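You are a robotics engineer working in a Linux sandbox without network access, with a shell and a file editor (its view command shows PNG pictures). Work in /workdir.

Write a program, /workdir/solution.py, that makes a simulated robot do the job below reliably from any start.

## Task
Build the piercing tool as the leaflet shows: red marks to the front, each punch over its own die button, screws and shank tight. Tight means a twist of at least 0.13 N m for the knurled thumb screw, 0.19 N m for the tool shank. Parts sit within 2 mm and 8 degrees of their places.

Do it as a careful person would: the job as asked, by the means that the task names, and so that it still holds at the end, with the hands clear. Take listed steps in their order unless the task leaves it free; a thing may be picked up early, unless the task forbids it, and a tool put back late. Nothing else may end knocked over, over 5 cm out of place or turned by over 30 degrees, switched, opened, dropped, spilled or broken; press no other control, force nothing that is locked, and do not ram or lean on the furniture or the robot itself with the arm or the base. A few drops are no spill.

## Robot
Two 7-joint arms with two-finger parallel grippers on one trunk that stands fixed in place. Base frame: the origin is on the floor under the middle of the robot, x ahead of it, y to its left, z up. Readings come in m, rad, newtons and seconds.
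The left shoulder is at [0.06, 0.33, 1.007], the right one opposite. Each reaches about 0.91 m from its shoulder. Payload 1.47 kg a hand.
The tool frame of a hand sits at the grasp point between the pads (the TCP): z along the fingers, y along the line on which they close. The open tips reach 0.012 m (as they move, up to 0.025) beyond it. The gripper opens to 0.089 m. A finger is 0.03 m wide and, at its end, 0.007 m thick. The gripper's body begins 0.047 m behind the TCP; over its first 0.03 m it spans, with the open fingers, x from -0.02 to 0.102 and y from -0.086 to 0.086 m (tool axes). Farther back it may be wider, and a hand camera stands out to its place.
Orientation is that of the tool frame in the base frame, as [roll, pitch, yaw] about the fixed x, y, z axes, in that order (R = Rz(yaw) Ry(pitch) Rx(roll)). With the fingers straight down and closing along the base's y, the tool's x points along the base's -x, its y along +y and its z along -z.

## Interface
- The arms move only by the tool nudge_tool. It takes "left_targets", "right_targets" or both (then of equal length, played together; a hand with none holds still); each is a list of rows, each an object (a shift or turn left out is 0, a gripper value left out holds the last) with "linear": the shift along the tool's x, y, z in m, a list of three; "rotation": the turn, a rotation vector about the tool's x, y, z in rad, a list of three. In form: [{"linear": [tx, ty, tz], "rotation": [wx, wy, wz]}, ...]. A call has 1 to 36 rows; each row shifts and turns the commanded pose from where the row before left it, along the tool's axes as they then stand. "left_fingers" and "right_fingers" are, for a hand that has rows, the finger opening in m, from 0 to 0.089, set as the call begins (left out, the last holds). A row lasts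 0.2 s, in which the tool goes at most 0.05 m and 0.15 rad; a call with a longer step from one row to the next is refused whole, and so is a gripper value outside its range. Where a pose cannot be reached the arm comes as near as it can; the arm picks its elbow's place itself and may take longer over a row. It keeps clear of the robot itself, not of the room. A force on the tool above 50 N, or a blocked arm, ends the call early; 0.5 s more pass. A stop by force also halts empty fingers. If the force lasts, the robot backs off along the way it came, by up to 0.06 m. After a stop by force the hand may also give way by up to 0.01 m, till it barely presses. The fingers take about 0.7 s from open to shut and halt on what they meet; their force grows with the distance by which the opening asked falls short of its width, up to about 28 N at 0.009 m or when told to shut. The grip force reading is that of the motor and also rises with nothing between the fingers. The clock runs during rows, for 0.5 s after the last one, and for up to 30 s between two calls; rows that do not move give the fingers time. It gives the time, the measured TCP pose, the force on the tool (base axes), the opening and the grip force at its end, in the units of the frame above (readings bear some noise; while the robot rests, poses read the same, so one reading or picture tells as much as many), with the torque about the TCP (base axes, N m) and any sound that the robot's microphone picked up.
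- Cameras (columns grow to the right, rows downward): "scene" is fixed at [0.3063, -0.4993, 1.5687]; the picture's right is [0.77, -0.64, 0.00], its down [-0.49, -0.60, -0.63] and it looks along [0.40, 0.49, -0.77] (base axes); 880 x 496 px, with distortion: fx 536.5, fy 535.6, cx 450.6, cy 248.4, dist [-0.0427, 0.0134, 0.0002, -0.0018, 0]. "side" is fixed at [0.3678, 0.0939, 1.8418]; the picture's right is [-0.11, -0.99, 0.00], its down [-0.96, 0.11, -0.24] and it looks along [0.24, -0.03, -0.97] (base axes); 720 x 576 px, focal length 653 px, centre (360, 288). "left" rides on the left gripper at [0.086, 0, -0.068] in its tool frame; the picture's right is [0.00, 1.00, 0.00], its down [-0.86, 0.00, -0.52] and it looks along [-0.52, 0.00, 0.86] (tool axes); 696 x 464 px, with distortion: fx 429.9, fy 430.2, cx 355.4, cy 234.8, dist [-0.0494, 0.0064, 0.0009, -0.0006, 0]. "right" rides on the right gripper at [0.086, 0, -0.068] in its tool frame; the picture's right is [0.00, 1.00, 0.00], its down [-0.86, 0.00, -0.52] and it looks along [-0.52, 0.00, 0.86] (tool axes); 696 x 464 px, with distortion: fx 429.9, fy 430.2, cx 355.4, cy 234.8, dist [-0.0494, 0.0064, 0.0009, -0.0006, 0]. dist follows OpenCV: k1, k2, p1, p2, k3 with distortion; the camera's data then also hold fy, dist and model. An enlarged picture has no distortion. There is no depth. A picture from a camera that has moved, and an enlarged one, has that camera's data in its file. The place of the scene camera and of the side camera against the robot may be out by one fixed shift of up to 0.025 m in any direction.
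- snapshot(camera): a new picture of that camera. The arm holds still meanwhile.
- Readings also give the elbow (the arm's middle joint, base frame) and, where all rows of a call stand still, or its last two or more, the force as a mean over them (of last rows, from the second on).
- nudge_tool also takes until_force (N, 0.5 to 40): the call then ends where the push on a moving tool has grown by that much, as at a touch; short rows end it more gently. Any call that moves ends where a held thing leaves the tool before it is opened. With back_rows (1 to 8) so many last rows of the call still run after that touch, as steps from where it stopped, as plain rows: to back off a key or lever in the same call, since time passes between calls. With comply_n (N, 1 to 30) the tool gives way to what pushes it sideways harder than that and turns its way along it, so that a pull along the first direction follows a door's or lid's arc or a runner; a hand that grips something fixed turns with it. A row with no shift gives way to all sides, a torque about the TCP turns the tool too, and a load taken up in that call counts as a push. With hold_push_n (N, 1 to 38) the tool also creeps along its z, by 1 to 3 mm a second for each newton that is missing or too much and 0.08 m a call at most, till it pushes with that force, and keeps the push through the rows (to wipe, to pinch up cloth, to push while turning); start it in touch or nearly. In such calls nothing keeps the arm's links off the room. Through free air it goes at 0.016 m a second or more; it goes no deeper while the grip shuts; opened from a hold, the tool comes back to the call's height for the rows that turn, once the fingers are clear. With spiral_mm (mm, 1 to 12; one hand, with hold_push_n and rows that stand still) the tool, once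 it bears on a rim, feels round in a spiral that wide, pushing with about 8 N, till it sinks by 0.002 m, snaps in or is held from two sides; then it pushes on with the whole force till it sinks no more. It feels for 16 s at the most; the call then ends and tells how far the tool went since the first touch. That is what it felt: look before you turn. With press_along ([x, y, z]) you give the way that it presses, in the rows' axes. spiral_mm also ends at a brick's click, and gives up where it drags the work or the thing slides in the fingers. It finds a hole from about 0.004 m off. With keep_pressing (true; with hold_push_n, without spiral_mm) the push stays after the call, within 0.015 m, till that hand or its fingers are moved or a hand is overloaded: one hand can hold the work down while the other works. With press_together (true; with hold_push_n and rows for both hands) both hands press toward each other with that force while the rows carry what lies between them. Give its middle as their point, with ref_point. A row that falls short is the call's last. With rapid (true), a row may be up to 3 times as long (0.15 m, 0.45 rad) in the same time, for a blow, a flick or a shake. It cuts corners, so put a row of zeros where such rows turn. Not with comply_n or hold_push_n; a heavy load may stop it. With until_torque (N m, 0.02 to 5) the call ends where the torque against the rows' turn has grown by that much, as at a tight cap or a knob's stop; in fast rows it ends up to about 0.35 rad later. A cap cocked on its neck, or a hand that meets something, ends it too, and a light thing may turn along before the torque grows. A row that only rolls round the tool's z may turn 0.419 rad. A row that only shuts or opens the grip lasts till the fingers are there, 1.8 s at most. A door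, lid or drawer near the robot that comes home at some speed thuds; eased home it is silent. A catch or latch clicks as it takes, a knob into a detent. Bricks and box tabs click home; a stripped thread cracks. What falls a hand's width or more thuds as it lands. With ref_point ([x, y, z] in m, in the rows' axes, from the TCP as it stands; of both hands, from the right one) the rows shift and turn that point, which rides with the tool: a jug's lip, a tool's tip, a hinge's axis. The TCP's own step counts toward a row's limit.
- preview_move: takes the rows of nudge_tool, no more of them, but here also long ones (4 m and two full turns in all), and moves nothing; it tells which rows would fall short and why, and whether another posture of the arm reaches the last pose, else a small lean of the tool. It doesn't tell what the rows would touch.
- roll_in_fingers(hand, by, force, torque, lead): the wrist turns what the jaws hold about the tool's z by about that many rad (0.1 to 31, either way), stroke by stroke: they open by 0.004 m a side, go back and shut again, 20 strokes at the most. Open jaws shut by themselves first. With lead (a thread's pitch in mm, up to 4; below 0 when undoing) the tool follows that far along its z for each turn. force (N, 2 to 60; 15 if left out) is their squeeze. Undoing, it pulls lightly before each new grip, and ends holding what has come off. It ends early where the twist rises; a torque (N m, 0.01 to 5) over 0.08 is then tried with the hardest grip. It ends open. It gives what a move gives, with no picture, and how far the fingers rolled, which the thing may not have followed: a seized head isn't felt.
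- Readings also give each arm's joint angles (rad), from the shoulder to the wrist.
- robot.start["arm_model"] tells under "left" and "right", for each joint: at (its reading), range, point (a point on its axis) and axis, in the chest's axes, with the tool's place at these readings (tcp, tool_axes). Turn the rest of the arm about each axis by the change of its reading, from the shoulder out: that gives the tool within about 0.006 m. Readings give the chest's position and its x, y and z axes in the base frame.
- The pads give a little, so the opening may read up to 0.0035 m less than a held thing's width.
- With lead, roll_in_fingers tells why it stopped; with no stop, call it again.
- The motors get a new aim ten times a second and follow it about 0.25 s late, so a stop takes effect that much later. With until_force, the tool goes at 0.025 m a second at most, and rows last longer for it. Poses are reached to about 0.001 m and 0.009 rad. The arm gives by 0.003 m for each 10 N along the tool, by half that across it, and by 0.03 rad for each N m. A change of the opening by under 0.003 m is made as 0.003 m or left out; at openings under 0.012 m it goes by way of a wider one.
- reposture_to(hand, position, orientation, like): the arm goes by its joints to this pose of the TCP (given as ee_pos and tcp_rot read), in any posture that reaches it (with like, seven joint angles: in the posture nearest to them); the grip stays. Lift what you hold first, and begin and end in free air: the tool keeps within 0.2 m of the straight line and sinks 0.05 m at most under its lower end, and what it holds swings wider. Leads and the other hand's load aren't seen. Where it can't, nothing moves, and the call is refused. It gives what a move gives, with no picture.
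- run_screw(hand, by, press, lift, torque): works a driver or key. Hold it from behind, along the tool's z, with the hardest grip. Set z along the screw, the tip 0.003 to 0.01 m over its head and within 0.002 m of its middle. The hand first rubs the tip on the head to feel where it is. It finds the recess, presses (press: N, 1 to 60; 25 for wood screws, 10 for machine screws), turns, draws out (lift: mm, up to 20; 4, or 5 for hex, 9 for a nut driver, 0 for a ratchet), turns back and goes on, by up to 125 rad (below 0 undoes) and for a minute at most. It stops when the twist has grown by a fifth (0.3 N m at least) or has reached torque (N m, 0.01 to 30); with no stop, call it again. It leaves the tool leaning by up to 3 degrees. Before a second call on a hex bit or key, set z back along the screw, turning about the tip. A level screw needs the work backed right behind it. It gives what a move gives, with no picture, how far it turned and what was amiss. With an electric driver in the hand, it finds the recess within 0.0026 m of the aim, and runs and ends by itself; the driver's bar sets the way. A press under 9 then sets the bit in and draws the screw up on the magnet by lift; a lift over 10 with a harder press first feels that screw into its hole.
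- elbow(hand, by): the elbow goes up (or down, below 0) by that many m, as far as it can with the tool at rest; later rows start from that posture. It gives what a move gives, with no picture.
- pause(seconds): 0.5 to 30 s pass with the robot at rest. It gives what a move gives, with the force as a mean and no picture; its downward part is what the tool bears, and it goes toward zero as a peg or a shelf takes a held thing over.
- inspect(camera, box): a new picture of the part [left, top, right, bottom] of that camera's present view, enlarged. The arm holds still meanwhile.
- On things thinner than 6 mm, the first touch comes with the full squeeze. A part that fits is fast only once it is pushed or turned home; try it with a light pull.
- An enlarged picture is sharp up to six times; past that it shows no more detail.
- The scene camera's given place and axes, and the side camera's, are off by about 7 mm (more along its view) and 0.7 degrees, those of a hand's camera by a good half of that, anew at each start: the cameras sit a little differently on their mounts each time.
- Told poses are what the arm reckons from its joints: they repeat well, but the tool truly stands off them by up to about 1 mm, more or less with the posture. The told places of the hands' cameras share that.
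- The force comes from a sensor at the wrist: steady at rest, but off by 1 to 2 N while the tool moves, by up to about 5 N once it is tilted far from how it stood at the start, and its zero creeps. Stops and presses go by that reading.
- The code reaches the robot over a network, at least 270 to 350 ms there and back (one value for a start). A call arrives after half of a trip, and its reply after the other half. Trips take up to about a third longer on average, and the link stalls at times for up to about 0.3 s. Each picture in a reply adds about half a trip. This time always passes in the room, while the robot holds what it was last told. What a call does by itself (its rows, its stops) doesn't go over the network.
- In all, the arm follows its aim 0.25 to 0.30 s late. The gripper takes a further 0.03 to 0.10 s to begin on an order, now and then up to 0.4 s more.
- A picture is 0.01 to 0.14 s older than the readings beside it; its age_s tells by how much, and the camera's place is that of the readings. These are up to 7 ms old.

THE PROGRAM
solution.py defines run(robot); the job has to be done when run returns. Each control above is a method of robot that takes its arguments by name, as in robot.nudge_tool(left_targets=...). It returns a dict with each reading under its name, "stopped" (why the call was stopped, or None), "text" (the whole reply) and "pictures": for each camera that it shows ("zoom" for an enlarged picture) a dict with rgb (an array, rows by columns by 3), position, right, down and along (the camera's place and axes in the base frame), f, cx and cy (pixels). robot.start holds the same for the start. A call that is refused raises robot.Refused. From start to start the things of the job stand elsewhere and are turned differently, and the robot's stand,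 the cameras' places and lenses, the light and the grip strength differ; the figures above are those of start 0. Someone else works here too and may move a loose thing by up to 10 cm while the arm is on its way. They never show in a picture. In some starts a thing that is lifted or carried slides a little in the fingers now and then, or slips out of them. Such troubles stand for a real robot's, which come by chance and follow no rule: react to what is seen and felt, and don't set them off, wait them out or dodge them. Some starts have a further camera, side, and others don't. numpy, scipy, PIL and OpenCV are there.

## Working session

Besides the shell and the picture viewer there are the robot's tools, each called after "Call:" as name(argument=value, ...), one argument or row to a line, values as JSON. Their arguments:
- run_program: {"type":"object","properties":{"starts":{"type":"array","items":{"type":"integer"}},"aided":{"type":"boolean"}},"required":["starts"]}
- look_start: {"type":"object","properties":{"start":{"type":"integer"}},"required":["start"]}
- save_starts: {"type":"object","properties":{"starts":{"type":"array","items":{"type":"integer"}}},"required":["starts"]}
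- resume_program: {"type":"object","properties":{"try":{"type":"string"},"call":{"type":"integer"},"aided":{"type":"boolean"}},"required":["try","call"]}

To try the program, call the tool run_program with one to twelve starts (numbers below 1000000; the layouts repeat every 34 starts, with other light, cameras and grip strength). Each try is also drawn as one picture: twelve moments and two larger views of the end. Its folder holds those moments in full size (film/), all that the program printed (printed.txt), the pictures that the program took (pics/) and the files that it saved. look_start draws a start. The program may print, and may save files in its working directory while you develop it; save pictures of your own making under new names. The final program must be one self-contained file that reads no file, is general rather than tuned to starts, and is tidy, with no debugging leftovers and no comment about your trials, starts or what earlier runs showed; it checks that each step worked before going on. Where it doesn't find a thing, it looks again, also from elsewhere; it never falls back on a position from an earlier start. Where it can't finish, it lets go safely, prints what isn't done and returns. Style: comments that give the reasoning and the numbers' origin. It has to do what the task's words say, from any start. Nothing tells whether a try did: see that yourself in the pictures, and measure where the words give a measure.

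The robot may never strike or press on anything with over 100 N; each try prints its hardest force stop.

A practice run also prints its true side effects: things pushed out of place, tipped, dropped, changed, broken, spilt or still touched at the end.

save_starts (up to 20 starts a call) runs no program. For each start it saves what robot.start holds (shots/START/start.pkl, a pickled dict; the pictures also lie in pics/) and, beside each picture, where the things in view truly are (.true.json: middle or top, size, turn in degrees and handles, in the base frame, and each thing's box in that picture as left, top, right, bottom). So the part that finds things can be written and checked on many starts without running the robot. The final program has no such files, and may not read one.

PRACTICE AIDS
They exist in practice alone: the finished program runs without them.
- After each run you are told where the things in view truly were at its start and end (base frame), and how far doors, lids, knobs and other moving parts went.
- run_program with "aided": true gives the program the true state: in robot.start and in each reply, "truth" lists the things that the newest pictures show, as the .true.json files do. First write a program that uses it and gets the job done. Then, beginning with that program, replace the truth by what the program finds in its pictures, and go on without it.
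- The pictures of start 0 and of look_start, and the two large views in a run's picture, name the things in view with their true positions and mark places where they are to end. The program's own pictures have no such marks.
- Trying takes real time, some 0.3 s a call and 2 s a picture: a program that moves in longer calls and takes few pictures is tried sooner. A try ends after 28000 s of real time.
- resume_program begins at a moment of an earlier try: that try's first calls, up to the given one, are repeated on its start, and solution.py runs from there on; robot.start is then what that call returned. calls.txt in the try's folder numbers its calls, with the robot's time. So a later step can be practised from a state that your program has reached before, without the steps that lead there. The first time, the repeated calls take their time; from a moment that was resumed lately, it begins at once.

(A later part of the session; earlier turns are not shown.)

```bash
cd /workdir; cat src/d_*.py src/e_*.py
```

```text
# ---------------------------------------------------------------- the arms
# From robot.start["arm_model"]: stretched, the wrist is 0.649 m from the shoulder;
# it sits 0.247 m behind the TCP and 0.076 m beside the tool's axis.
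STRETCH, WRIST_BACK, WRIST_ASIDE = 0.649, 0.2468, 0.076
# The elbow joint reads 0.40 rad when the arm is straight.
STRETCHED_ELBOW = 0.5
# A fence stands along the table's left edge, at this y. Elbow and wrist bulge 0.1 m from their joints.
FENCE, BULGE = 0.55, 0.11
# A row at full pace, within the limits of 0.05 m and 0.15 rad even on a slope.
STEP, SWING = 36 * MM, 0.13
# The arm makes a small step as 1 mm or 0.009 rad or not at all, so it ends up to two
# thirds of that off its aim.
DEAD_BAND = np.repeat([0.65 * MM, 0.006], 3)


def eased(rows):
    """Shares of a way, row by row; a gentle start and end keep what is held from sliding."""
    speeds = np.ones(int(np.ceil(rows - 1e-6)))
    if rows > 1:
        speeds = np.r_[0.35, 0.7, speeds[2:], 0.7, 0.35]
    return np.cumsum(speeds) / max(speeds.sum(), 1)


def split_spin(axes):
    """Tool axes as a turn about the vertical and the lean that is left over."""
    way = np.cross(-EZ, axes[:, 2])
    lean = unit(way) * np.arctan2(np.linalg.norm(way), -axes[2, 2])
    spin = yaw_of(turn(-lean) @ axes)
    return spin, turn(-spin * EZ) @ lean


class Arm:
    """One arm with its gripper and hand camera."""

    def __init__(self, robot, name):
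        self.robot, self.name = robot, name
        start = robot.start
        model, chest = start['arm_model'][name], pose(start['chest position'], np.transpose(start['chest axes']))
        self.pivots, self.pivot_axes = carry(chest, model['point']), model['axis'] @ chest[:3, :3].T
        self.model_tool = chest @ pose(model['tcp'], np.transpose(model['tool_axes']))
        self.model_joints, self.ranges = np.array(model['at']), np.transpose(model['range'])
        self.shoulder = self.pivots[0]
        self.side = np.sign(self.shoulder[1])
        # bias: from the readings to the poses that come with pictures. load: the width of what is held.
        self.bias, self.load = np.zeros(6), None
        self.read(start)
        self.aim, self.parked = self.tool, False
        # How far off their known poses this arm has last seen things, by name: the arms disagree by about 1 mm.
        self.offsets = {}
        self.park = pose([0.42, 0.38 * self.side, 1.04], leaning(0., 15 * DEG))
        picture = start['pictures'][name]
        self.size = np.array(picture['rgb'].shape[1::-1])
        self.told_mount = inverse(self.tool) @ self.told_camera(picture)
        self.mount, self.lacks = self.told_mount.copy(), []
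        self.wide_view = View(picture, self.tool, self.mount, self.gap)

    def read(self, reply):
        def value(key):
            return np.array(reply[f'{self.name}_{key}'])
        self.tool = changed(pose(value('ee_pos'), Rotation.from_euler('xyz', value('tcp_rot')).as_matrix()), self.bias)
        self.force, self.torque = value('wrist_force'), value('ft_torque')
        self.gap, self.joints = float(value('finger_gap')), value('joint angles')
        self.stopped = reply['stopped']

    # ---- looking

    @staticmethod
    def told_camera(picture):
        axes = np.stack([picture['right'], picture['down'], picture['along']], 1)
        return pose(picture['position'], Rotation.from_matrix(axes).as_matrix())

    def look(self, points=None, margin=8 * MM):
        """A picture, enlarged to these points if any are given."""
        frame = None
        if points is not None:
            self.wide_view.tool = self.tool
            pixels = self.wide_view.project(points)
            near = np.linalg.norm(points - self.wide_view.camera[:3, 3], axis=1).min()
            half = np.ptp(pixels, axis=0) / 2 + margin / near * self.wide_view.focal
            share = max((2 * half / self.size).max(), 1 / 6)
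            if share < 0.9:
                half = share * self.size / 2
                middle = np.clip((pixels.min(0) + pixels.max(0)) / 2, half, self.size - half)
                frame = [int(v) for v in np.r_[middle - half, middle + half]]
        reply = self.robot.inspect(camera=self.name, box=frame) if frame else self.robot.snapshot(camera=self.name)
        picture = reply['pictures']['zoom' if frame else self.name]
        # The camera's told place is steadier than the reading of the tool, and newer.
        tool = self.told_camera(picture) @ inverse(self.told_mount)
        self.lacks.append(difference(tool, self.tool) - self.bias)
        self.bias += 0.5 * np.clip(difference(self.tool, tool), -DEAD_BAND, DEAD_BAND)
        self.tool = tool
        return View(picture, tool, self.mount, self.gap)

    def trim(self, views):
        """Make the tool poses that come with pictures agree with the readings, in these views too."""
        lack = np.median(self.lacks, axis=0)
        self.told_mount, self.bias = inverse(changed(pose(), lack)) @ self.told_mount, np.zeros(6)
        for view in views:
            view.tool = changed(view.tool, lack)

    def viewpoint(self, target, distance, swing=0.0, lean=31 * DEG):
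        """The tool pose that aims the camera at target; with a lean of 31 degrees it looks straight down."""
        axes = leaning(self.bearing(target) + swing, lean)
        return pose(target - axes @ (self.mount[:3, 3] + distance * self.mount[:3, 2]), axes)

    # ---- reach

    def bearing(self, place):
        way = np.asarray(place) - self.shoulder
        return np.arctan2(way[..., 1], way[..., 0])

    def spare_reach(self, tools):
        """How much farther the wrist could go than these tool poses need."""
        way = tools[..., :3, 3] - WRIST_BACK * tools[..., :3, 2] - self.shoulder
        along = (way * tools[..., :3, 2]).sum(-1)
        across = np.sqrt((way * way).sum(-1) - along ** 2)
        return STRETCH - np.hypot(along, across - WRIST_ASIDE)

    def twist(self, tools):
        """About what the last joint reads at these poses; it ends at 175 degrees."""
        z = tools[..., :3, 2]
        way = tools[..., :3, 3] - WRIST_BACK * z - self.shoulder
        return np.arctan2(-(way * tools[..., :3, 1]).sum(-1), (way * tools[..., :3, 0]).sum(-1))

    def kinematics(self, joints):
        """The tool's pose at these joint angles, how it moves with each of them, and the joints' places."""
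        turns = turn(self.pivot_axes * (joints - self.model_joints)[:, None])
        links = pose(self.pivots - (turns @ self.pivots[..., None])[..., 0], turns)
        for number in range(1, 7):
            links[number] = links[number - 1] @ links[number]
        tool = links[6] @ self.model_tool
        axes = (links[:, :3, :3] @ self.pivot_axes[..., None])[..., 0]
        pivots = (links[:, :3, :3] @ self.pivots[..., None])[..., 0] + links[:, :3, 3]
        return tool, np.hstack([np.cross(axes, tool[:3, 3] - pivots), axes]).T, pivots

    def rehearse(self, poses):
        """The joint angles after these poses and the worst lag behind them; None if they will not do.

        The arm follows a path with the least motion of its joints, and so does this.
        """
        joints, lag = self.joints, 0
        leftmost = max(FENCE - BULGE, self.kinematics(joints)[2][3:5, 1].max() + 5 * MM)
        for goal in list(poses) + [poses[-1]] * 2:
            for share in (0.3, 0.5, 1, 1):
                tool, jacobian, pivots = self.kinematics(joints)
                miss = np.r_[goal[:3, 3] - tool[:3, 3], turn_vector(goal[:3, :3] @ tool[:3, :3].T)]
                joints = joints + share * jacobian.T @ np.linalg.solve(jacobian @ jacobian.T + 1e-3 * np.eye(6), miss)
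            lag = max(lag, np.abs(miss).max())
            if lag > 0.05 or joints[3] < STRETCHED_ELBOW or pivots[3:5, 1].max() > leftmost or np.any(
                    (joints < self.ranges[0] + 0.05) | (joints > self.ranges[1] - 0.05)):
                return None
        return (joints, lag) if np.abs(miss).max() < 2 * MM else None

    # ---- moving

    def between(self, start, goal, sway=0.0, retreat=0.0):
        """The way to goal as a function of its share, and the rows that it takes at full pace.

        The tool turns the way round that keeps off the last joint's end. Midway it is
        tipped sideways by sway and drawn toward the shoulder by retreat.
        """
        (spin0, lean0), (spin1, lean1) = split_spin(start[:3, :3]), split_spin(goal[:3, :3])
        bearing0, bearing1 = self.bearing(start[:3, 3]), self.bearing(goal[:3, 3])
        spin = wrap(spin1 - bearing1) - wrap(spin0 - bearing0) + bearing1 - bearing0
        way, outward = goal[:3, 3] - start[:3, 3], turn(EZ * (bearing0 + bearing1) / 2)[:, 0]

        def poses(shares):
            shares, bulge = shares[:, None], np.sin(np.pi * shares)[:, None]
            axes = turn((spin0 + shares * spin) * EZ) @ turn(lean0 + shares * (lean1 - lean0))
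            return pose(start[:3, 3] + shares * way - retreat * bulge * outward,
                        turn(sway * bulge * outward) @ axes @ leaning(0., 0.))
        tenths = poses(np.linspace(0, 1, 11))
        steps = inverse(tenths[:-1]) @ tenths[1:]
        return poses, 10 * max(np.linalg.norm(steps[:, :3, 3], axis=1).max() / STEP,
                               np.linalg.norm(turn_vector(steps[:, :3, :3]), axis=1).max() / SWING)

    def path(self, start, goal, pace=1.0):
        poses, rows = self.between(start, goal)
        return list(poses(eased(rows / pace)))

    def path_over(self, goal, relief, points, *detour):
        """Up, across and down to goal, no higher than these points of the tool need to clear the relief."""
        poses, rows = self.between(self.aim, goal, *detour)
        shares = np.r_[0, eased(rows)]
        close = np.interp(np.arange(3 * len(shares) - 2) / 3, np.arange(len(shares)), shares)
        checked, path = poses(close), poses(shares)
        least = checked[:, 2, 3] + relief.rise(checked, points, 12) + 12 * MM
        heights = np.maximum(path[:, 2, 3], ndimage.maximum_filter1d(least, 5, mode='nearest')[::3])
        # No dips, and no slope that a row cannot take.
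        heights = np.minimum(np.maximum.accumulate(heights), np.maximum.accumulate(heights[::-1])[::-1])
        count = np.arange(len(heights))
        path[:, 2, 3] = (heights - 0.8 * STEP * np.abs(count - count[:, None])).max(1)
        return self.path(self.aim, path[0]) + list(path[1:]) + self.path(path[-1], goal)

    def route(self, goal, relief, points):
        """A path over the relief that leaves the arm in a plain posture, or None.

        At a lean of about 45 degrees the hand is in line with the forearm. Passing close
        by that spins the wrist, which then lags or ends up flipped, at a cost in reach;
        a sway on the way keeps clear of it or picks the side to pass on.
        """
        best, least = None, np.inf
        for retreat, sway in product((0, 0.06, 0.14), np.array([0, -8, 8, -16, 16, -24, 24, -34, 34]) * DEG):
            if least < 0.6 + 20 * retreat:
                break
            path = self.path_over(goal, relief, points, sway, retreat) + [goal]
            joints, lag = self.rehearse(path) or (np.zeros(7), np.inf)
            flipped = max(-joints[5], 0) * abs(joints[4])
            cost = 0.2 * (joints[2] ** 2 + joints[4] ** 2) + flipped + 150 * lag + abs(sway)
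            if cost < least:
                best, least = path, cost
        return best

    def follow(self, poses, fingers=None, **options):
        """Run through these poses. Returns why the move ended early, if it did."""
        if fingers is not None:
            options[self.name + '_fingers'] = float(np.clip(fingers, 0, OPEN))
        for first in range(0, len(poses), 36):
            rows = []
            for goal in poses[first:first + 36]:
                step = inverse(self.aim) @ goal
                rows.append({'linear': step[:3, 3].tolist(),
                             'rotation': turn_vector(step[:3, :3]).tolist()})
                self.aim = goal
            self.read(self.robot.nudge_tool(**{self.name + '_targets': rows}, **options))
            # Rows are relative, so the aim is only a belief, which each reading improves.
            lack = 0.6 * difference(self.tool, self.aim) * (not self.stopped)
            self.aim = changed(self.tool, np.clip(lack, -DEAD_BAND, DEAD_BAND))
            if self.load and self.gap < self.load - 4 * MM:
                self.load = None
                raise Trouble('it slipped out of the fingers')
            if self.stopped:
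                break
        return self.stopped

    def move(self, goal, pace=1.0, **options):
        """Go straight to goal; a last row that stands still lets the arm catch up."""
        return self.follow(self.path(self.aim, goal, pace) + [goal], **options)

    def lift(self, height, **options):
        return self.move(shifted(self.aim, EZ * height), **options)

    def settle(self, goal, points, within, is_free):
        """Bring these points of the tool over their places at goal, more closely than the dead band.

        Where in the band a longer move ends is a matter of chance, so the tool steps
        aside, where it is free to, and comes back till the readings are right.
        """
        self.move(goal)
        for attempt in range(12):
            miss = np.abs(carry(self.tool, points) - carry(goal, points))
            if np.hypot(*miss[:, :2].T).max() < within * (1 + attempt / 6) and miss[:, 2].mean() < 1.5 * MM:
                break
            aside = shifted(goal, turn(2.4 * attempt * EZ) @ [7 * MM, 0, 5 * MM])
            self.follow([aside if is_free(aside) else goal, goal, goal])

    def set_fingers(self, gap):
        return self.follow([self.aim], fingers=gap)

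    def straighten(self):
        """Go to the parking pose by the joints, into the plain posture with the elbow up."""
        self.read(self.robot.reposture_to(
            hand=self.name, position=self.park[:3, 3].tolist(),
            orientation=Rotation.from_matrix(self.park[:3, :3]).as_euler('xyz').tolist(),
            like=[-0.15, -0.6, 0, 2.4, 0, 1, 0]))
        self.aim, self.parked = self.park, True

    def tidy(self):
        """Undo the sideways drift of the elbow, which every move adds to."""
        if self.parked and np.abs(self.joints[[0, 2, 4]]).max() > 0.6:
            self.straighten()
        elif abs(self.joints[2]) > 0.4 and self.joints[1] > 0.3:
            self.read(self.robot.elbow(hand=self.name, by=0.3))


# ---------------------------------------------------------------- grips
AZIMUTHS = np.arange(0, 360, 10) * DEG
ROUND = len(AZIMUTHS)
# tool: the hand's pose in the part's frame. costs: for that pose turned about the part's z to each azimuth.
Grip = namedtuple('Grip', 'tool width costs')
ANY_WAY = np.ones(ROUND, bool)
# With the pads on a plate's long sides; on a button's round side, or one of them flat on its flat.
ACROSS = np.abs(wrap(AZIMUTHS, np.pi)) < DEG
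OFF_THE_FLAT = ACROSS | (np.abs(wrap(AZIMUTHS, np.pi)) > 45 * DEG)


def grips(width, top, depths, suits=ANY_WAY, leans=range(0, 55, 5), offsets=(0,), frame=pose()):
    """Ways to hold a part, with measures in mm and degrees.

    The base stands at the very end of an upright hand's reach, so the hand leans about
    the line on which the fingers close; a corner of the pads is then their lowest point.
    depths: of that corner below the top. suits: the azimuths that do. offsets: along x.
    """
    result = []
    for lean, depth, offset in product(np.multiply(leans, DEG), depths, offsets):
        # The place on the pad's tip edge that has the middle of the contact over it.
        inward = np.clip(depth / (3 * abs(np.sin(lean)) + 1e-6), 4, 15)
        edge = np.array([np.copysign(15 - inward, -lean) * MM, 0, tip_reach(width * MM)])
        place, axes = np.array([offset, 0, top - depth + inward * abs(np.sin(lean))]) * MM, leaning(0., lean)
        # Deep, upright grips near the middle hold best; leaning back, the camera sees little of the place.
        cost = (0.4 * (lean / (30 * DEG)) ** 2 + 3 * (1 - depth / max(depths)) + ((offset - offsets[0]) / 15) ** 2
                + 1.0 * (lean < 0))
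        result.append(Grip(frame @ pose(place - axes @ edge, axes), width * MM, np.where(suits, cost, np.inf)))
    return result


def plate_grips(width, height, depths):
    return grips(width, height, depths, ACROSS, range(-20, 50, 5), sorted(range(-24, 25, 6), key=abs))


def side_grips(width, heights, depths, suits=ANY_WAY):
    """Ways to take a round part that lies on its side: at these heights along it, that far past its axis.

    To stand it up the hand turns by 90 degrees, from as far back as its camera allows
    to as far forward as its wrist does, or the other way.
    """
    return [grip for way in (-1, 1) for grip in grips(
        width, 0, depths, suits, (-40, -35, -30, 0, 25, 50, 55, 60), np.multiply(heights, way),
        pose(axes=turn(-way * 90 * DEG * EY)))]


# ---------------------------------------------------------------- the job's parts

class Thing:
    """Something on the table; frame is None till it has been found."""

    def __init__(self, name, shape):
        self.name, self.shape, self.frame = name, shape, None

    @property
    def solids(self):
        return [] if self.frame is None else [solid.moved(self.frame) for solid in self.shape.solids]

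    @property
    def middle(self):
        return carry(self.frame, self.shape.middle)


class Part(Thing):
    """A part of the tool, with measures in mm.

    seat: where on the base it is put. guide: the name of the thing that it is lined up
    with. entry: how far above the seat it first meets something. drop: how far above the
    seat it may be let go, to slide home. turns: in how many ways round it fits.
    thread: how far it is then screwed down, and twist: how tightly (N m).
    """

    def __init__(self, name, shape, grips, seat, guide, entry, drop, turns=1, side_grips=(), thread=0, twist=0):
        super().__init__(name, shape)
        self.grips, self.side_grips, self.turns = grips, list(side_grips), turns
        self.seat, self.guide, self.twist = at_mm(*seat), guide, twist
        self.entry, self.drop, self.thread = entry * MM, drop * MM, thread * MM
        self.is_plate = name not in TRAY_PLACES
        self.on_tray, self.fallen, self.seated, self.done = not self.is_plate, False, False, False
        # The points that must be over their places when it goes in: its axis, or a plate's ends.
        self.leading = np.outer([-0.4, 0.4], EX) * np.ptp(shape.hull[:, 0]) * self.is_plate

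    def posture(self, tilt=0, roll=0):
        """Its pose on level ground when it is rolled about its axis and tipped over, in degrees."""
        frame = pose(axes=turn(tilt * DEG * EY) @ turn(roll * DEG * EZ))
        lowest = carry(frame, self.shape.skin)[:, 2].min()
        return shifted(frame, -np.r_[carry(frame, self.shape.middle)[:2] * (tilt > 0), lowest])

    @property
    def stands(self):
        """Whether it can stand by itself, which a pin with a head cannot."""
        return self.shape.solids[0].distance(EZ * MM) < 0


def leaflet_steps():
    """The parts in the order of the leaflet's steps 2 to 12."""
    sides = ('left', 'right')
    return [
        *[Part(f'{side} dowel pin', DOWEL, grips(8, 47, (22, 16)), (*at, -12), 'base', 12, 2, ROUND,
               side_grips(8, (30, 36, 42), [2.8])) for side, at in zip(sides, DOWEL_HOLES)],
        Part('packing plate', PACKING, plate_grips(56, 6, (10, 7.5, 5)), (0, 0, 0), 'base', 35, 6),
        Part('die plate', DIE, plate_grips(56, 13, (14, 11.5, 9)), (0, 0, 6), 'base', 29, 3),
        *[Part(f'{kind} die button', BUTTONS[kind], grips(17, 13, (7, 5.5), OFF_THE_FLAT), (x, 0, 6), 'die plate',
               13, 9, 1, side_grips(17, (6.5, 10.5, 14), (7.5, 5.5), OFF_THE_FLAT)) for kind, x in STATIONS.items()],
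        Part('stripper plate', STRIPPER, plate_grips(56, 12, (11, 8.5)), (0, 0, 19), 'base', 16, 2),
        *[Part(f'{side} thumb screw', SCREW, grips(20, 52, (15, 12, 9)), (*at, 0), 'stripper plate', 31, 10, ROUND,
               side_grips(20, (44, 48), (8, 5)), thread=5, twist=0.13) for side, at in zip(sides, SCREW_HOLES)],
        *[Part(f'{side} die spring', SPRING, grips(26, 56, (32, 24)), (x, 0, 0), 'base', PILLAR_HEIGHT, 45, ROUND,
               side_grips(26, (34, 44), (11, 7))) for side, x in zip(sides, PILLARS)],
        Part('punch holder', HOLDER, plate_grips(46, 12, (13, 10)) + grips(10, 34, (20, 16)), (0, 0, 56), 'base', 44, 3),
        *[Part(f'{kind} punch', PUNCHES[kind], grips(16, 52, (12, 9, 6.5)), (x, 0, 24), 'punch holder', 44, 20, turns,
               side_grips(16, (48, 51), (6.5, 4.5))) for (kind, x), turns in zip(STATIONS.items(), (ROUND, 4, 2, 1))],
        Part('backing plate', BACKING, plate_grips(36, 8, (12, 9, 7)), (0, 0, 76), 'base', 24, 2, 2),
        Part('tool shank', SHANK, grips(25, 42, (30, 22)), (0, 0, 90), 'base', 5, 0, ROUND,
             side_grips(25, (24, 32), (11, 7)), thread=6, twist=0.19)]
```

```bash
cd /workdir; cat src/f_*.py src/g_*.py
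```

```text
# ---------------------------------------------------------------- the scene
# Where a part is to be put: as in Part, and with no guide for a bare spot.
Place = namedtuple('Place', 'frame guide entry drop')


class Scene:
    """What is known of the table and of the things on it."""

    def __init__(self):
        self.parts = leaflet_steps()
        fixtures = [Thing(*named) for named in (('base', BASE), ('tray', TRAY), ('rack', RACK),
                                                ('stand', STAND), ('leaflet', LEAFLET))]
        self.things = {thing.name: thing for thing in fixtures + self.parts}
        self.base = self.things['base']
        # Till the base has told the table's height, the usual one of a bench serves.
        self.table = 0.74

    def solids(self, *without):
        return [solid for thing in self.things.values() if thing not in without for solid in thing.solids]

    def screens(self, *without):
        """What blocks the view: the solids, a little lower, so that parts flush with them still show."""
        return [Solid(solid.frame, solid.half - EZ * 1.5 * MM, solid.round) for solid in self.solids(*without)]

    def relief(self, *without):
        return Relief(self.solids(*without), self.table)

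    def skyline(self, *without):
        """The relief to travel over, as if the tallest loose thing could be anywhere."""
        # That is a spring on the tray; before the survey, reckon with the pillars' height.
        known = self.things['tray'].frame is not None
        floor = TRAY_HEIGHT + 56 if known else BASE_HEIGHT + PILLAR_HEIGHT
        return Relief(self.solids(*without), self.table + floor * MM)

    def seat_of(self, part):
        """Where a part belongs, going by the thing that it is lined up with."""
        guide = self.things[part.guide]
        frame = guide.frame @ (part.seat if guide is self.base else inverse(guide.seat) @ part.seat)
        return Place(frame, guide, part.entry, part.drop)

    def tray_place(self, part):
        tray, place = self.things['tray'], TRAY_PLACES[part.name]
        return Place(tray.frame @ at_mm(*place), tray, -place[2] * MM, -place[2] * MM / 2)

    def is_seated(self, part):
        """Whether a part's frame is at its seat, or down the thread from there, as nearly as pictures can tell."""
        step = difference(self.seat_of(part).frame, part.frame)
        return (np.hypot(*step[:2]) < 2 * MM and -part.thread - 3 * MM < step[2] < 2.5 * MM
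                and tilt_of(part.frame) < 4 * DEG and abs(wrap(step[5], 2 * np.pi / part.turns)) < 8 * DEG)

    def candidates(self, views, plans, shape, doubt, hidden_by=(), count=3, guesses=()):
        """Poses of a shape that the pictures bear out, the best first, each with its likeness."""
        yaws = np.arange(-180, 0 if shape.mark is None else 180, 4) * DEG
        guesses = [*guesses] + [frame for plan in plans for frame in plan.matches(shape, yaws, count)]
        frames = [fit(views, shape, frame, SEARCH, doubt, hidden_by).frame for frame in guesses]
        return sorted(((likeness(views, shape, frame, hidden_by), frame) for frame in frames),
                      key=lambda match: -match[0])

    def find_base(self, views):
        for lift in (0, -0.03, 0.03):
            plan = Plan(views, self.table + BASE_HEIGHT * MM + lift)
            score, frame = self.candidates(views, [plan], BASE, LEVEL)[0]
            if score > 0.5:
                self.base.frame = frame
                return True
        return False

    def find_plates(self, views, plates):
        """Give each plate the place that suits it best, and no place to two of them."""
        # Their tops are about 13 mm above the table, or 27 mm on the rails.
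        plans = [Plan(views, self.table + height * MM) for height in (13, 27)]
        matches = [(score, frame, plate) for plate in plates for score, frame in
                   self.candidates(views, plans, plate.shape, (0.01,) * 3 + (0.3, 0.15, 0.1))]
        for plate in plates:
            plate.frame = None
        for score, frame, plate in sorted(matches, key=lambda match: -match[0]):
            taken = any(apart(frame, part.frame)[0] < 30 * MM for part in self.parts if part.frame is not None)
            if plate.frame is None and score > 0.35 and not taken:
                plate.frame = frame

    def find_tray(self, views):
        """Find the tray, and with it the small parts that still wait on it."""
        tray = self.things['tray']
        plan = Plan(views, self.table + TRAY_HEIGHT * MM)
        score, frame = self.candidates(views, [plan], TRAY, (0.01, 0.01, 0.001, 1e-4, 1e-4, 0.1))[0]
        if score < 0.5:
            return

        def springs_show(way):
            tops = carry(way, np.array([np.add(place, (10, 0, 54)) * MM for name, place in TRAY_PLACES.items()
                                        if 'spring' in name]))
            return sum((hues(view.colours(tops))[:, WARM] * view.sees(tops)).sum() for view in views)
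        # Its outline is the same both ways round; the yellow springs tell the rear.
        tray.frame = max((frame, frame @ at_mm(yaw=np.pi)),
                         key=springs_show if tray.frame is None else lambda way: -apart(way, tray.frame)[1])
        for part in self.parts:
            if part.on_tray:
                part.frame = self.tray_place(part).frame

    def find_fixtures(self, views):
        """Find the things that the hands only have to keep clear of."""
        plates = [solid for part in self.parts for solid in part.solids]
        plan, on_table = Plan(views, self.table + 4 * MM), (0.01, 0.01, 0.001, 1e-4, 1e-4, 0.1)
        # Plates may hide most of the rack; the packing plate waits on its front end.
        packing = self.things['packing plate'].frame
        guesses = [] if packing is None else [on_floor(packing, self.table) @ at_mm(y=128)]
        self.things['rack'].frame = self.candidates(views, [plan], RACK, on_table, plates, 8, guesses)[0][1]
        backing = self.things['backing plate'].frame
        if backing is not None:
            under = on_floor(backing, self.table)
            self.things['stand'].frame = fit(views, STAND, under, SEARCH, np.divide(on_table, 3), plates).frame
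        feet = plan.matches(LEAFLET, np.arange(-130, -50, 1.5) * DEG)
        self.things['leaflet'].frame = next((foot for foot in feet if foot[0, 3] > self.base.frame[0, 3]), None)

    def expected(self, part):
        """Poses that a part may well have: where it was, in its seat or stuck on the way in, or on the tray."""
        seat = self.seat_of(part)
        frames = [shifted(seat.frame, EZ * height) for height in np.arange(-part.thread, seat.entry, 5 * MM)]
        if not part.is_plate and self.things['tray'].frame is not None:
            frames.append(self.tray_place(part).frame)
        return frames + [part.frame] * (part.frame is not None)

    def rate(self, views, part, guesses, blurs):
        """Fit a part from each guess. Returns scores and poses, the best first.

        What floats, or is sunk in other things, scores less, unless the part is expected there.
        """
        relief, hidden, expected = self.relief(part), self.screens(part), np.array(self.expected(part))
        doubt = (0.01,) * 3 + (0.2,) * 3 if part.is_plate else (5 * MM, 5 * MM, 1.5 * MM, 0.05, 0.05, 0.2)
        rated = []
        for guess in guesses:
            frame = fit(views, part.shape, guess, blurs, spread_about(guess, part.shape.middle, doubt), hidden).frame
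            amiss = abs(relief.rise(frame, part.shape.skin, 0))
            if tilt_of(frame) < 15 * DEG and np.linalg.norm(expected[:, :3, 3] - frame[:3, 3], axis=1).min() < 4 * MM:
                amiss = 0
            rated.append((likeness(views, part.shape, frame, hidden) - np.clip(50 * amiss - 0.15, 0, 0.35), frame))
        return sorted(rated, key=lambda match: -match[0])

    def suspects(self, view, part):
        """Where one wide picture suggests that a moved or fallen part may be, the likeliest first."""
        guesses = self.expected(part)
        if part.is_plate:
            # On the table, on rails, on the base or across the pins.
            for height in (13, 27, 40, 60):
                guesses += Plan([view], self.table + height * MM).matches(part.shape, np.arange(0, 360, 4) * DEG)
        else:
            relief, hidden = self.relief(part), self.solids(part)
            for tilt in (90, 0 if part.stands else 180):
                posture = part.posture(tilt)
                height = carry(posture, part.shape.middle)[2] * (1 if tilt == 90 else 2)
                plan = Plan([view], height, relief, hidden)
                guesses += plan.matches(part.shape, np.arange(0, 360, 7.5 if tilt else 90) * DEG, 30, posture)
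        return self.rate([view], part, guesses, SEARCH)


# ---------------------------------------------------------------- planning
# On each side, the fingers come down past a part with this much room, and let go by that much.
ROOM, RELEASE = 4 * MM, 2.5 * MM
# The cost of a hand that clears its surroundings sideways by no more than so many mm.
TIGHTNESS = {7: 0, 4: 0.5, 2: 2, 1: 6}
# A part is set down on the way if that saves more than this.
DETOUR = 6
# How far a part may slide down in the fingers and still be held.
SLIDE = 20 * MM
# The turn that finishes a threaded part; no stroke is shorter.
LAST_STROKE = 45 * DEG

# tool: the hand's pose in the part's frame. drop: how far above the place the hand has to stop.
Carry = namedtuple('Carry', 'cost arm tool width place drop')
Push = namedtuple('Push', 'cost arm tool gap way')
Stroke = namedtuple('Stroke', 'cost arm tool width angle')


def cheapest(plans):
    return min((plan for plan in plans if np.isfinite(plan.cost)), key=lambda plan: plan.cost, default=None)


def strain(arm, tools, rise=0.1):
    """The cost of tool poses for an arm's last joint, for its reach there and that much higher, and for the fence."""
    spare = np.minimum(arm.spare_reach(tools), arm.spare_reach(shifted(tools, EZ * rise)))
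    twist = np.abs(arm.twist(tools))
    wrist, camera = (tools[..., 1, :] @ [*point, 1] for point in (-WRIST_BACK * EZ, arm.mount[:3, 3]))
    room = FENCE - np.maximum(wrist + BULGE, camera + 30 * MM)
    cost = (np.maximum(35 * MM - np.array([spare, room]), 0) ** 2).sum(0) / (14 * MM) ** 2 + (twist / (100 * DEG)) ** 4
    return np.where((spare > 4 * MM) & (room > 0) & (twist < 158 * DEG) & (tools[..., 2, 2] < -0.4), cost, np.inf)


def crowding(relief, tools, points, allowed=0.0):
    """The cost of tool poses for want of room, and how far they must stay above their places."""
    costs, rises = np.full(len(tools), np.inf), np.zeros(len(tools))
    left = np.arange(len(tools))
    for clearance, tightness in TIGHTNESS.items():
        rise = np.maximum(relief.rise(tools[left], points, clearance) + 0.9 * MM, 0)
        cost = np.where(rise <= allowed, tightness + rise / (6 * MM), np.inf)
        better = cost < costs[left]
        costs[left[better]], rises[left[better]] = cost[better], rise[better]
        left = left[costs[left] > tightness]
    return costs, rises


class Planner:
    """Ways to move one part, with all else as it stands.

    Costs come as arrays by arm, azimuth and grip. held: the grip that a hand has on it now.
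    """

    def __init__(self, arms, scene, part, held=None):
        self.arms, self.scene, self.part, self.relief = arms, scene, part, scene.relief(part)
        self.held, self.upright = held, tilt_of(part.frame) < 30 * DEG
        tools, widths, costs = zip(*part.grips + part.side_grips * (not self.upright) + [held] * bool(held))
        self.tools = pose(axes=turn(np.outer(AZIMUTHS, EZ)))[:, None] @ np.array(tools)
        self.widths, self.costs = np.array(widths), np.transpose(costs)
        # Turning a part that fits several ways round is stepping through the azimuths. A profile
        # is kept the way round that it came, as long as that is known.
        price = 4 if 1 < part.turns < ROUND and not (part.is_plate or part.fallen) else 0.2
        self.steps = {step: price * (step > 0) for step in range(0, ROUND, ROUND // part.turns)}

    def holding(self, frame, room=ROOM, drop=0.0, rise=None):
        """For the part at that pose: the costs, and how far it must stay above."""
        tools, suited = frame @ self.tools, np.isfinite(self.costs)
        costs, rises = np.full((2,) + suited.shape, np.inf), np.zeros(suited.shape)
        # Unless told otherwise, it has to be lifted over the pillars.
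        rise = rise or self.scene.base.frame[2, 3] + (PILLAR_HEIGHT + 12) * MM + SLIDE - frame[2, 3]
        costs[:, suited] = [strain(arm, tools[suited], rise) for arm in self.arms]
        for width in np.unique(self.widths):
            chosen = np.isfinite(costs).any(0) & (self.widths == width)
            crowded, rises[chosen] = crowding(self.relief, tools[chosen], hand_points(width, width + 2 * room), drop)
            costs[:, chosen] += crowded
        return costs, rises

    def any_turn(self, putting):
        return np.min([np.roll(putting, -step, 1) + price for step, price in self.steps.items()], 0)

    def carry(self, taking, place, putting, rises):
        """The best single grip, given the costs at both ends."""
        plans = []
        for step, price in self.steps.items():
            total = self.costs + taking + np.roll(putting, -step, 1) + price
            arm, row, column = np.unravel_index(total.argmin(), total.shape)
            turned = place._replace(frame=place.frame @ at_mm(yaw=AZIMUTHS[step]))
            plans.append(Carry(total.min(), self.arms[arm], self.tools[row, column], self.widths[column],
                               turned, rises[(row + step) % ROUND, column]))
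        return min(plans, key=lambda plan: plan.cost)

    def next_move(self, regrip=False):
        """The plan for the part's next move. regrip: the grip that it is held by will not do for the seat."""
        seat = self.scene.seat_of(self.part)
        seating, rises = self.holding(seat.frame, RELEASE, seat.drop)
        if self.held:
            taking = np.full(seating.shape, np.inf)
            taking[[bool(arm.load) for arm in self.arms], 0, -1] = 0
            seating[..., -1] += np.inf if regrip else 0
        else:
            taking = self.holding(self.part.frame)[0]
        plans = [self.carry(taking, seat, seating, rises)]
        # No detour can do better than the cheapest grips at both ends.
        if plans[0].cost < min((self.costs + seating).min() + taking.min(), seating.min() + 3) + DETOUR:
            return plans[0]
        if np.isfinite(taking).any():
            stops = [(place, *self.holding(place.frame, ROOM, place.drop)) for place in self.resting_places()]
            # What is still to come after each stop, by way of one more stop at the most.
            onward = self.any_turn(seating)
            for _ in range(2):
                rest = [DETOUR + np.where(rises > 0, np.inf, self.costs + costs + onward).min()
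                        for _, costs, rises in stops]
                onward = np.min([onward] + [self.any_turn(stop[1]) + cost for stop, cost in zip(stops, rest)], 0)
            plans += [self.carry(taking, place, costs + min(cost, 100 if self.held else np.inf), rises)
                      for (place, costs, rises), cost in zip(stops, rest)]
        if self.part.is_plate and (cheapest(plans) is None or taking.min() > DETOUR) and not self.held:
            plans += self.pushes()
        if cheapest(plans) is None:
            raise Trouble('no hand can get at it')
        return cheapest(plans)

    def resting_places(self):
        """Places to leave the part for a new grip: upright, or on its side if it has fallen."""
        part = self.part
        if part.stands:
            # A squat part stays upright after a short drop.
            drop = 7 * MM if part.shape.middle[2] < 7 * MM and not self.upright else 0
            yield from self.free_spots(pose(), np.arange(0, 360 / part.turns, 15 if part.is_plate else 30), drop)
        else:
            yield self.scene.tray_place(part)
        if not self.upright and not part.is_plate:
            roll = np.arctan2(part.frame[2, 1], -part.frame[2, 0]) / DEG * (abs(part.frame[2, 2]) < 0.7)
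            yield from self.free_spots(part.posture(90, roll), range(0, 360, 30), 4 * MM)

    def free_spots(self, posture, yaws, drop):
        """Free, level places near the robot, on the table or for a plate on rails: a few for each yaw."""
        scene, part = self.scene, self.part
        supports = [scene.things['rack'], scene.things['stand']] * part.is_plate
        support = Relief([solid for thing in supports for solid in thing.solids], scene.table)
        others = scene.relief(part, *supports)
        points = np.unique(carry(posture, part.shape.skin) * [1, 1, 0], axis=0)
        # The table's front edge is 0.225 m before the base's middle. A part that can roll is left well inside.
        front, left = scene.base.frame[0, 3] - (0.215 if part.is_plate else 0.16), FENCE - 30 * MM
        spots = np.array(list(product(np.arange(front, front + 0.2, 0.01), np.arange(-0.4, left, 0.01), [0])))
        for yaw in np.multiply(yaws, DEG):
            places = pose(spots, turn(yaw * EZ))
            corners = spots[:, None] + carry(at_mm(yaw=yaw) @ posture, part.shape.hull)
            places = places[(corners[..., 0].min(1) > front) & (corners[..., 1].max(1) < left)]
            places = places[others.rise(places, points, 12 if part.is_plate else 35) < scene.table + MM]
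            # It lies firmly if each of its outer quarters is borne at the same height.
            places[:, 2, 3] = support.rise(places, points, 4)
            for signs in product((-1, 1), repeat=2):
                quarter = (points[:, :2] * signs > 0.3 * points[:, :2].max(0)).all(1)
                places = places[support.rise(places, points[quarter], 0) > -MM] if part.is_plate else places
            for _ in range(3):
                if len(places):
                    far = np.min([np.linalg.norm(places[:, :3, 3] - arm.shoulder, axis=1) for arm in self.arms], 0)
                    place = places[(far + 0.15 * np.abs(places[:, 1, 3] - part.frame[1, 3])).argmin()]
                    places = places[np.linalg.norm(places[:, :3, 3] - place[:3, 3], axis=1) > 0.06]
                    yield Place(place @ posture, None, 0.0, drop)

    def pushes(self):
        """Ways to slide a plate with the tips of both fingers against one of its sides."""
        part, plans = self.part, []
        body, around = part.shape.solids[0], self.scene.relief()
        points = body.surface(5 * MM)
        sunk = max(self.relief.rise(part.frame, points, 0), 0)
        for heading in np.arange(4) * 90 * DEG:
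            ahead, sideways = turn(heading * EZ)[:, :2].T
            gap = min(2 * np.abs(sideways) @ body.half - 24 * MM, 80 * MM)
            fingers, tools = np.vstack([solid.surface(2 * MM) for solid in finger_solids(gap)[:6]]), []
            for azimuth, lean, height in product((heading, heading + np.pi), range(0, 55, 10), (2, 6)):
                axes = leaning(azimuth, lean * DEG)
                tips = fingers @ axes.T
                rise = min(height * MM, 2 * body.half[2] - 4 * MM) - tips[:, 2].min()
                lead = (tips[tips[:, 2] + rise < 2 * body.half[2] + 2 * MM] @ ahead).max()
                tools.append(pose(EZ * rise - ahead * (np.abs(ahead) @ body.half + lead + 4 * MM), axes))
            tools, hand = np.array(tools), hand_points(gap)
            costs = np.array([strain(arm, part.frame @ tools) for arm in self.arms])
            costs += crowding(around, part.frame @ tools, hand)[0] + np.arange(len(tools)) % 2
            # Two tips steer it through any bend that is wider than the plate is long.
            for bend, slant in product(np.array([-1, -0.4, 0, 0.4, 1]) / (np.abs(sideways) @ body.half), (-0.3, 0, 0.3)):
                way, worst = [part.frame], costs
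                while len(way) < 16 and np.isfinite(worst).any():
                    forward = unit(way[-1][:3, :3] @ (ahead + slant * sideways) * [1, 1, 0]) * 10 * MM
                    way = way + [shifted(turned_about(way[-1], way[-1][:3, 3], EZ * bend * 10 * MM), forward)]
                    if self.relief.rise(way[-1], points, 2) > sunk + 2 * MM:
                        break
                    hands = way[-1] @ tools
                    worst = np.maximum(worst, np.array([strain(arm, hands) for arm in self.arms])
                                       + crowding(self.relief, hands, hand)[0])
                    arm, tool = np.unravel_index(worst.argmin(), worst.shape)
                    if len(way) % 2 and np.isfinite(worst.min()):
                        # If it cannot be taken from there either, it has at least come nearer.
                        far = min(np.linalg.norm(way[-1][:3, 3] - arm.shoulder) for arm in self.arms)
                        onward = min((self.costs + self.holding(way[-1])[0]).min(), 100 * far)
                        plans.append(Push(worst.min() + 0.2 * len(way) + 2 * DETOUR + 2 * onward,
                                          self.arms[arm], tools[tool], gap, way))
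        return plans

    def stroke(self, seat):
        """The best way to turn a threaded part clockwise, right down to its seat."""
        steps = np.arange(ROUND // 2 + 1)
        costs = 0.5 * self.costs + self.holding(seat, rise=35 * MM)[0]
        # A stroke is as good as the worst of its poses, and short ones cost time.
        total = np.maximum.accumulate([np.roll(costs, step, 1) for step in steps])[1:]
        total += 12 / AZIMUTHS[steps[1:], None, None, None]
        total[AZIMUTHS[steps[1:]] < LAST_STROKE] = np.inf
        step, arm, row, column = np.unravel_index(total.argmin(), total.shape)
        if np.isinf(total.min()):
            raise Trouble('no hand has room to turn it')
        return Stroke(total.min(), self.arms[arm], self.tools[row, column], self.widths[column], AZIMUTHS[step + 1])
```

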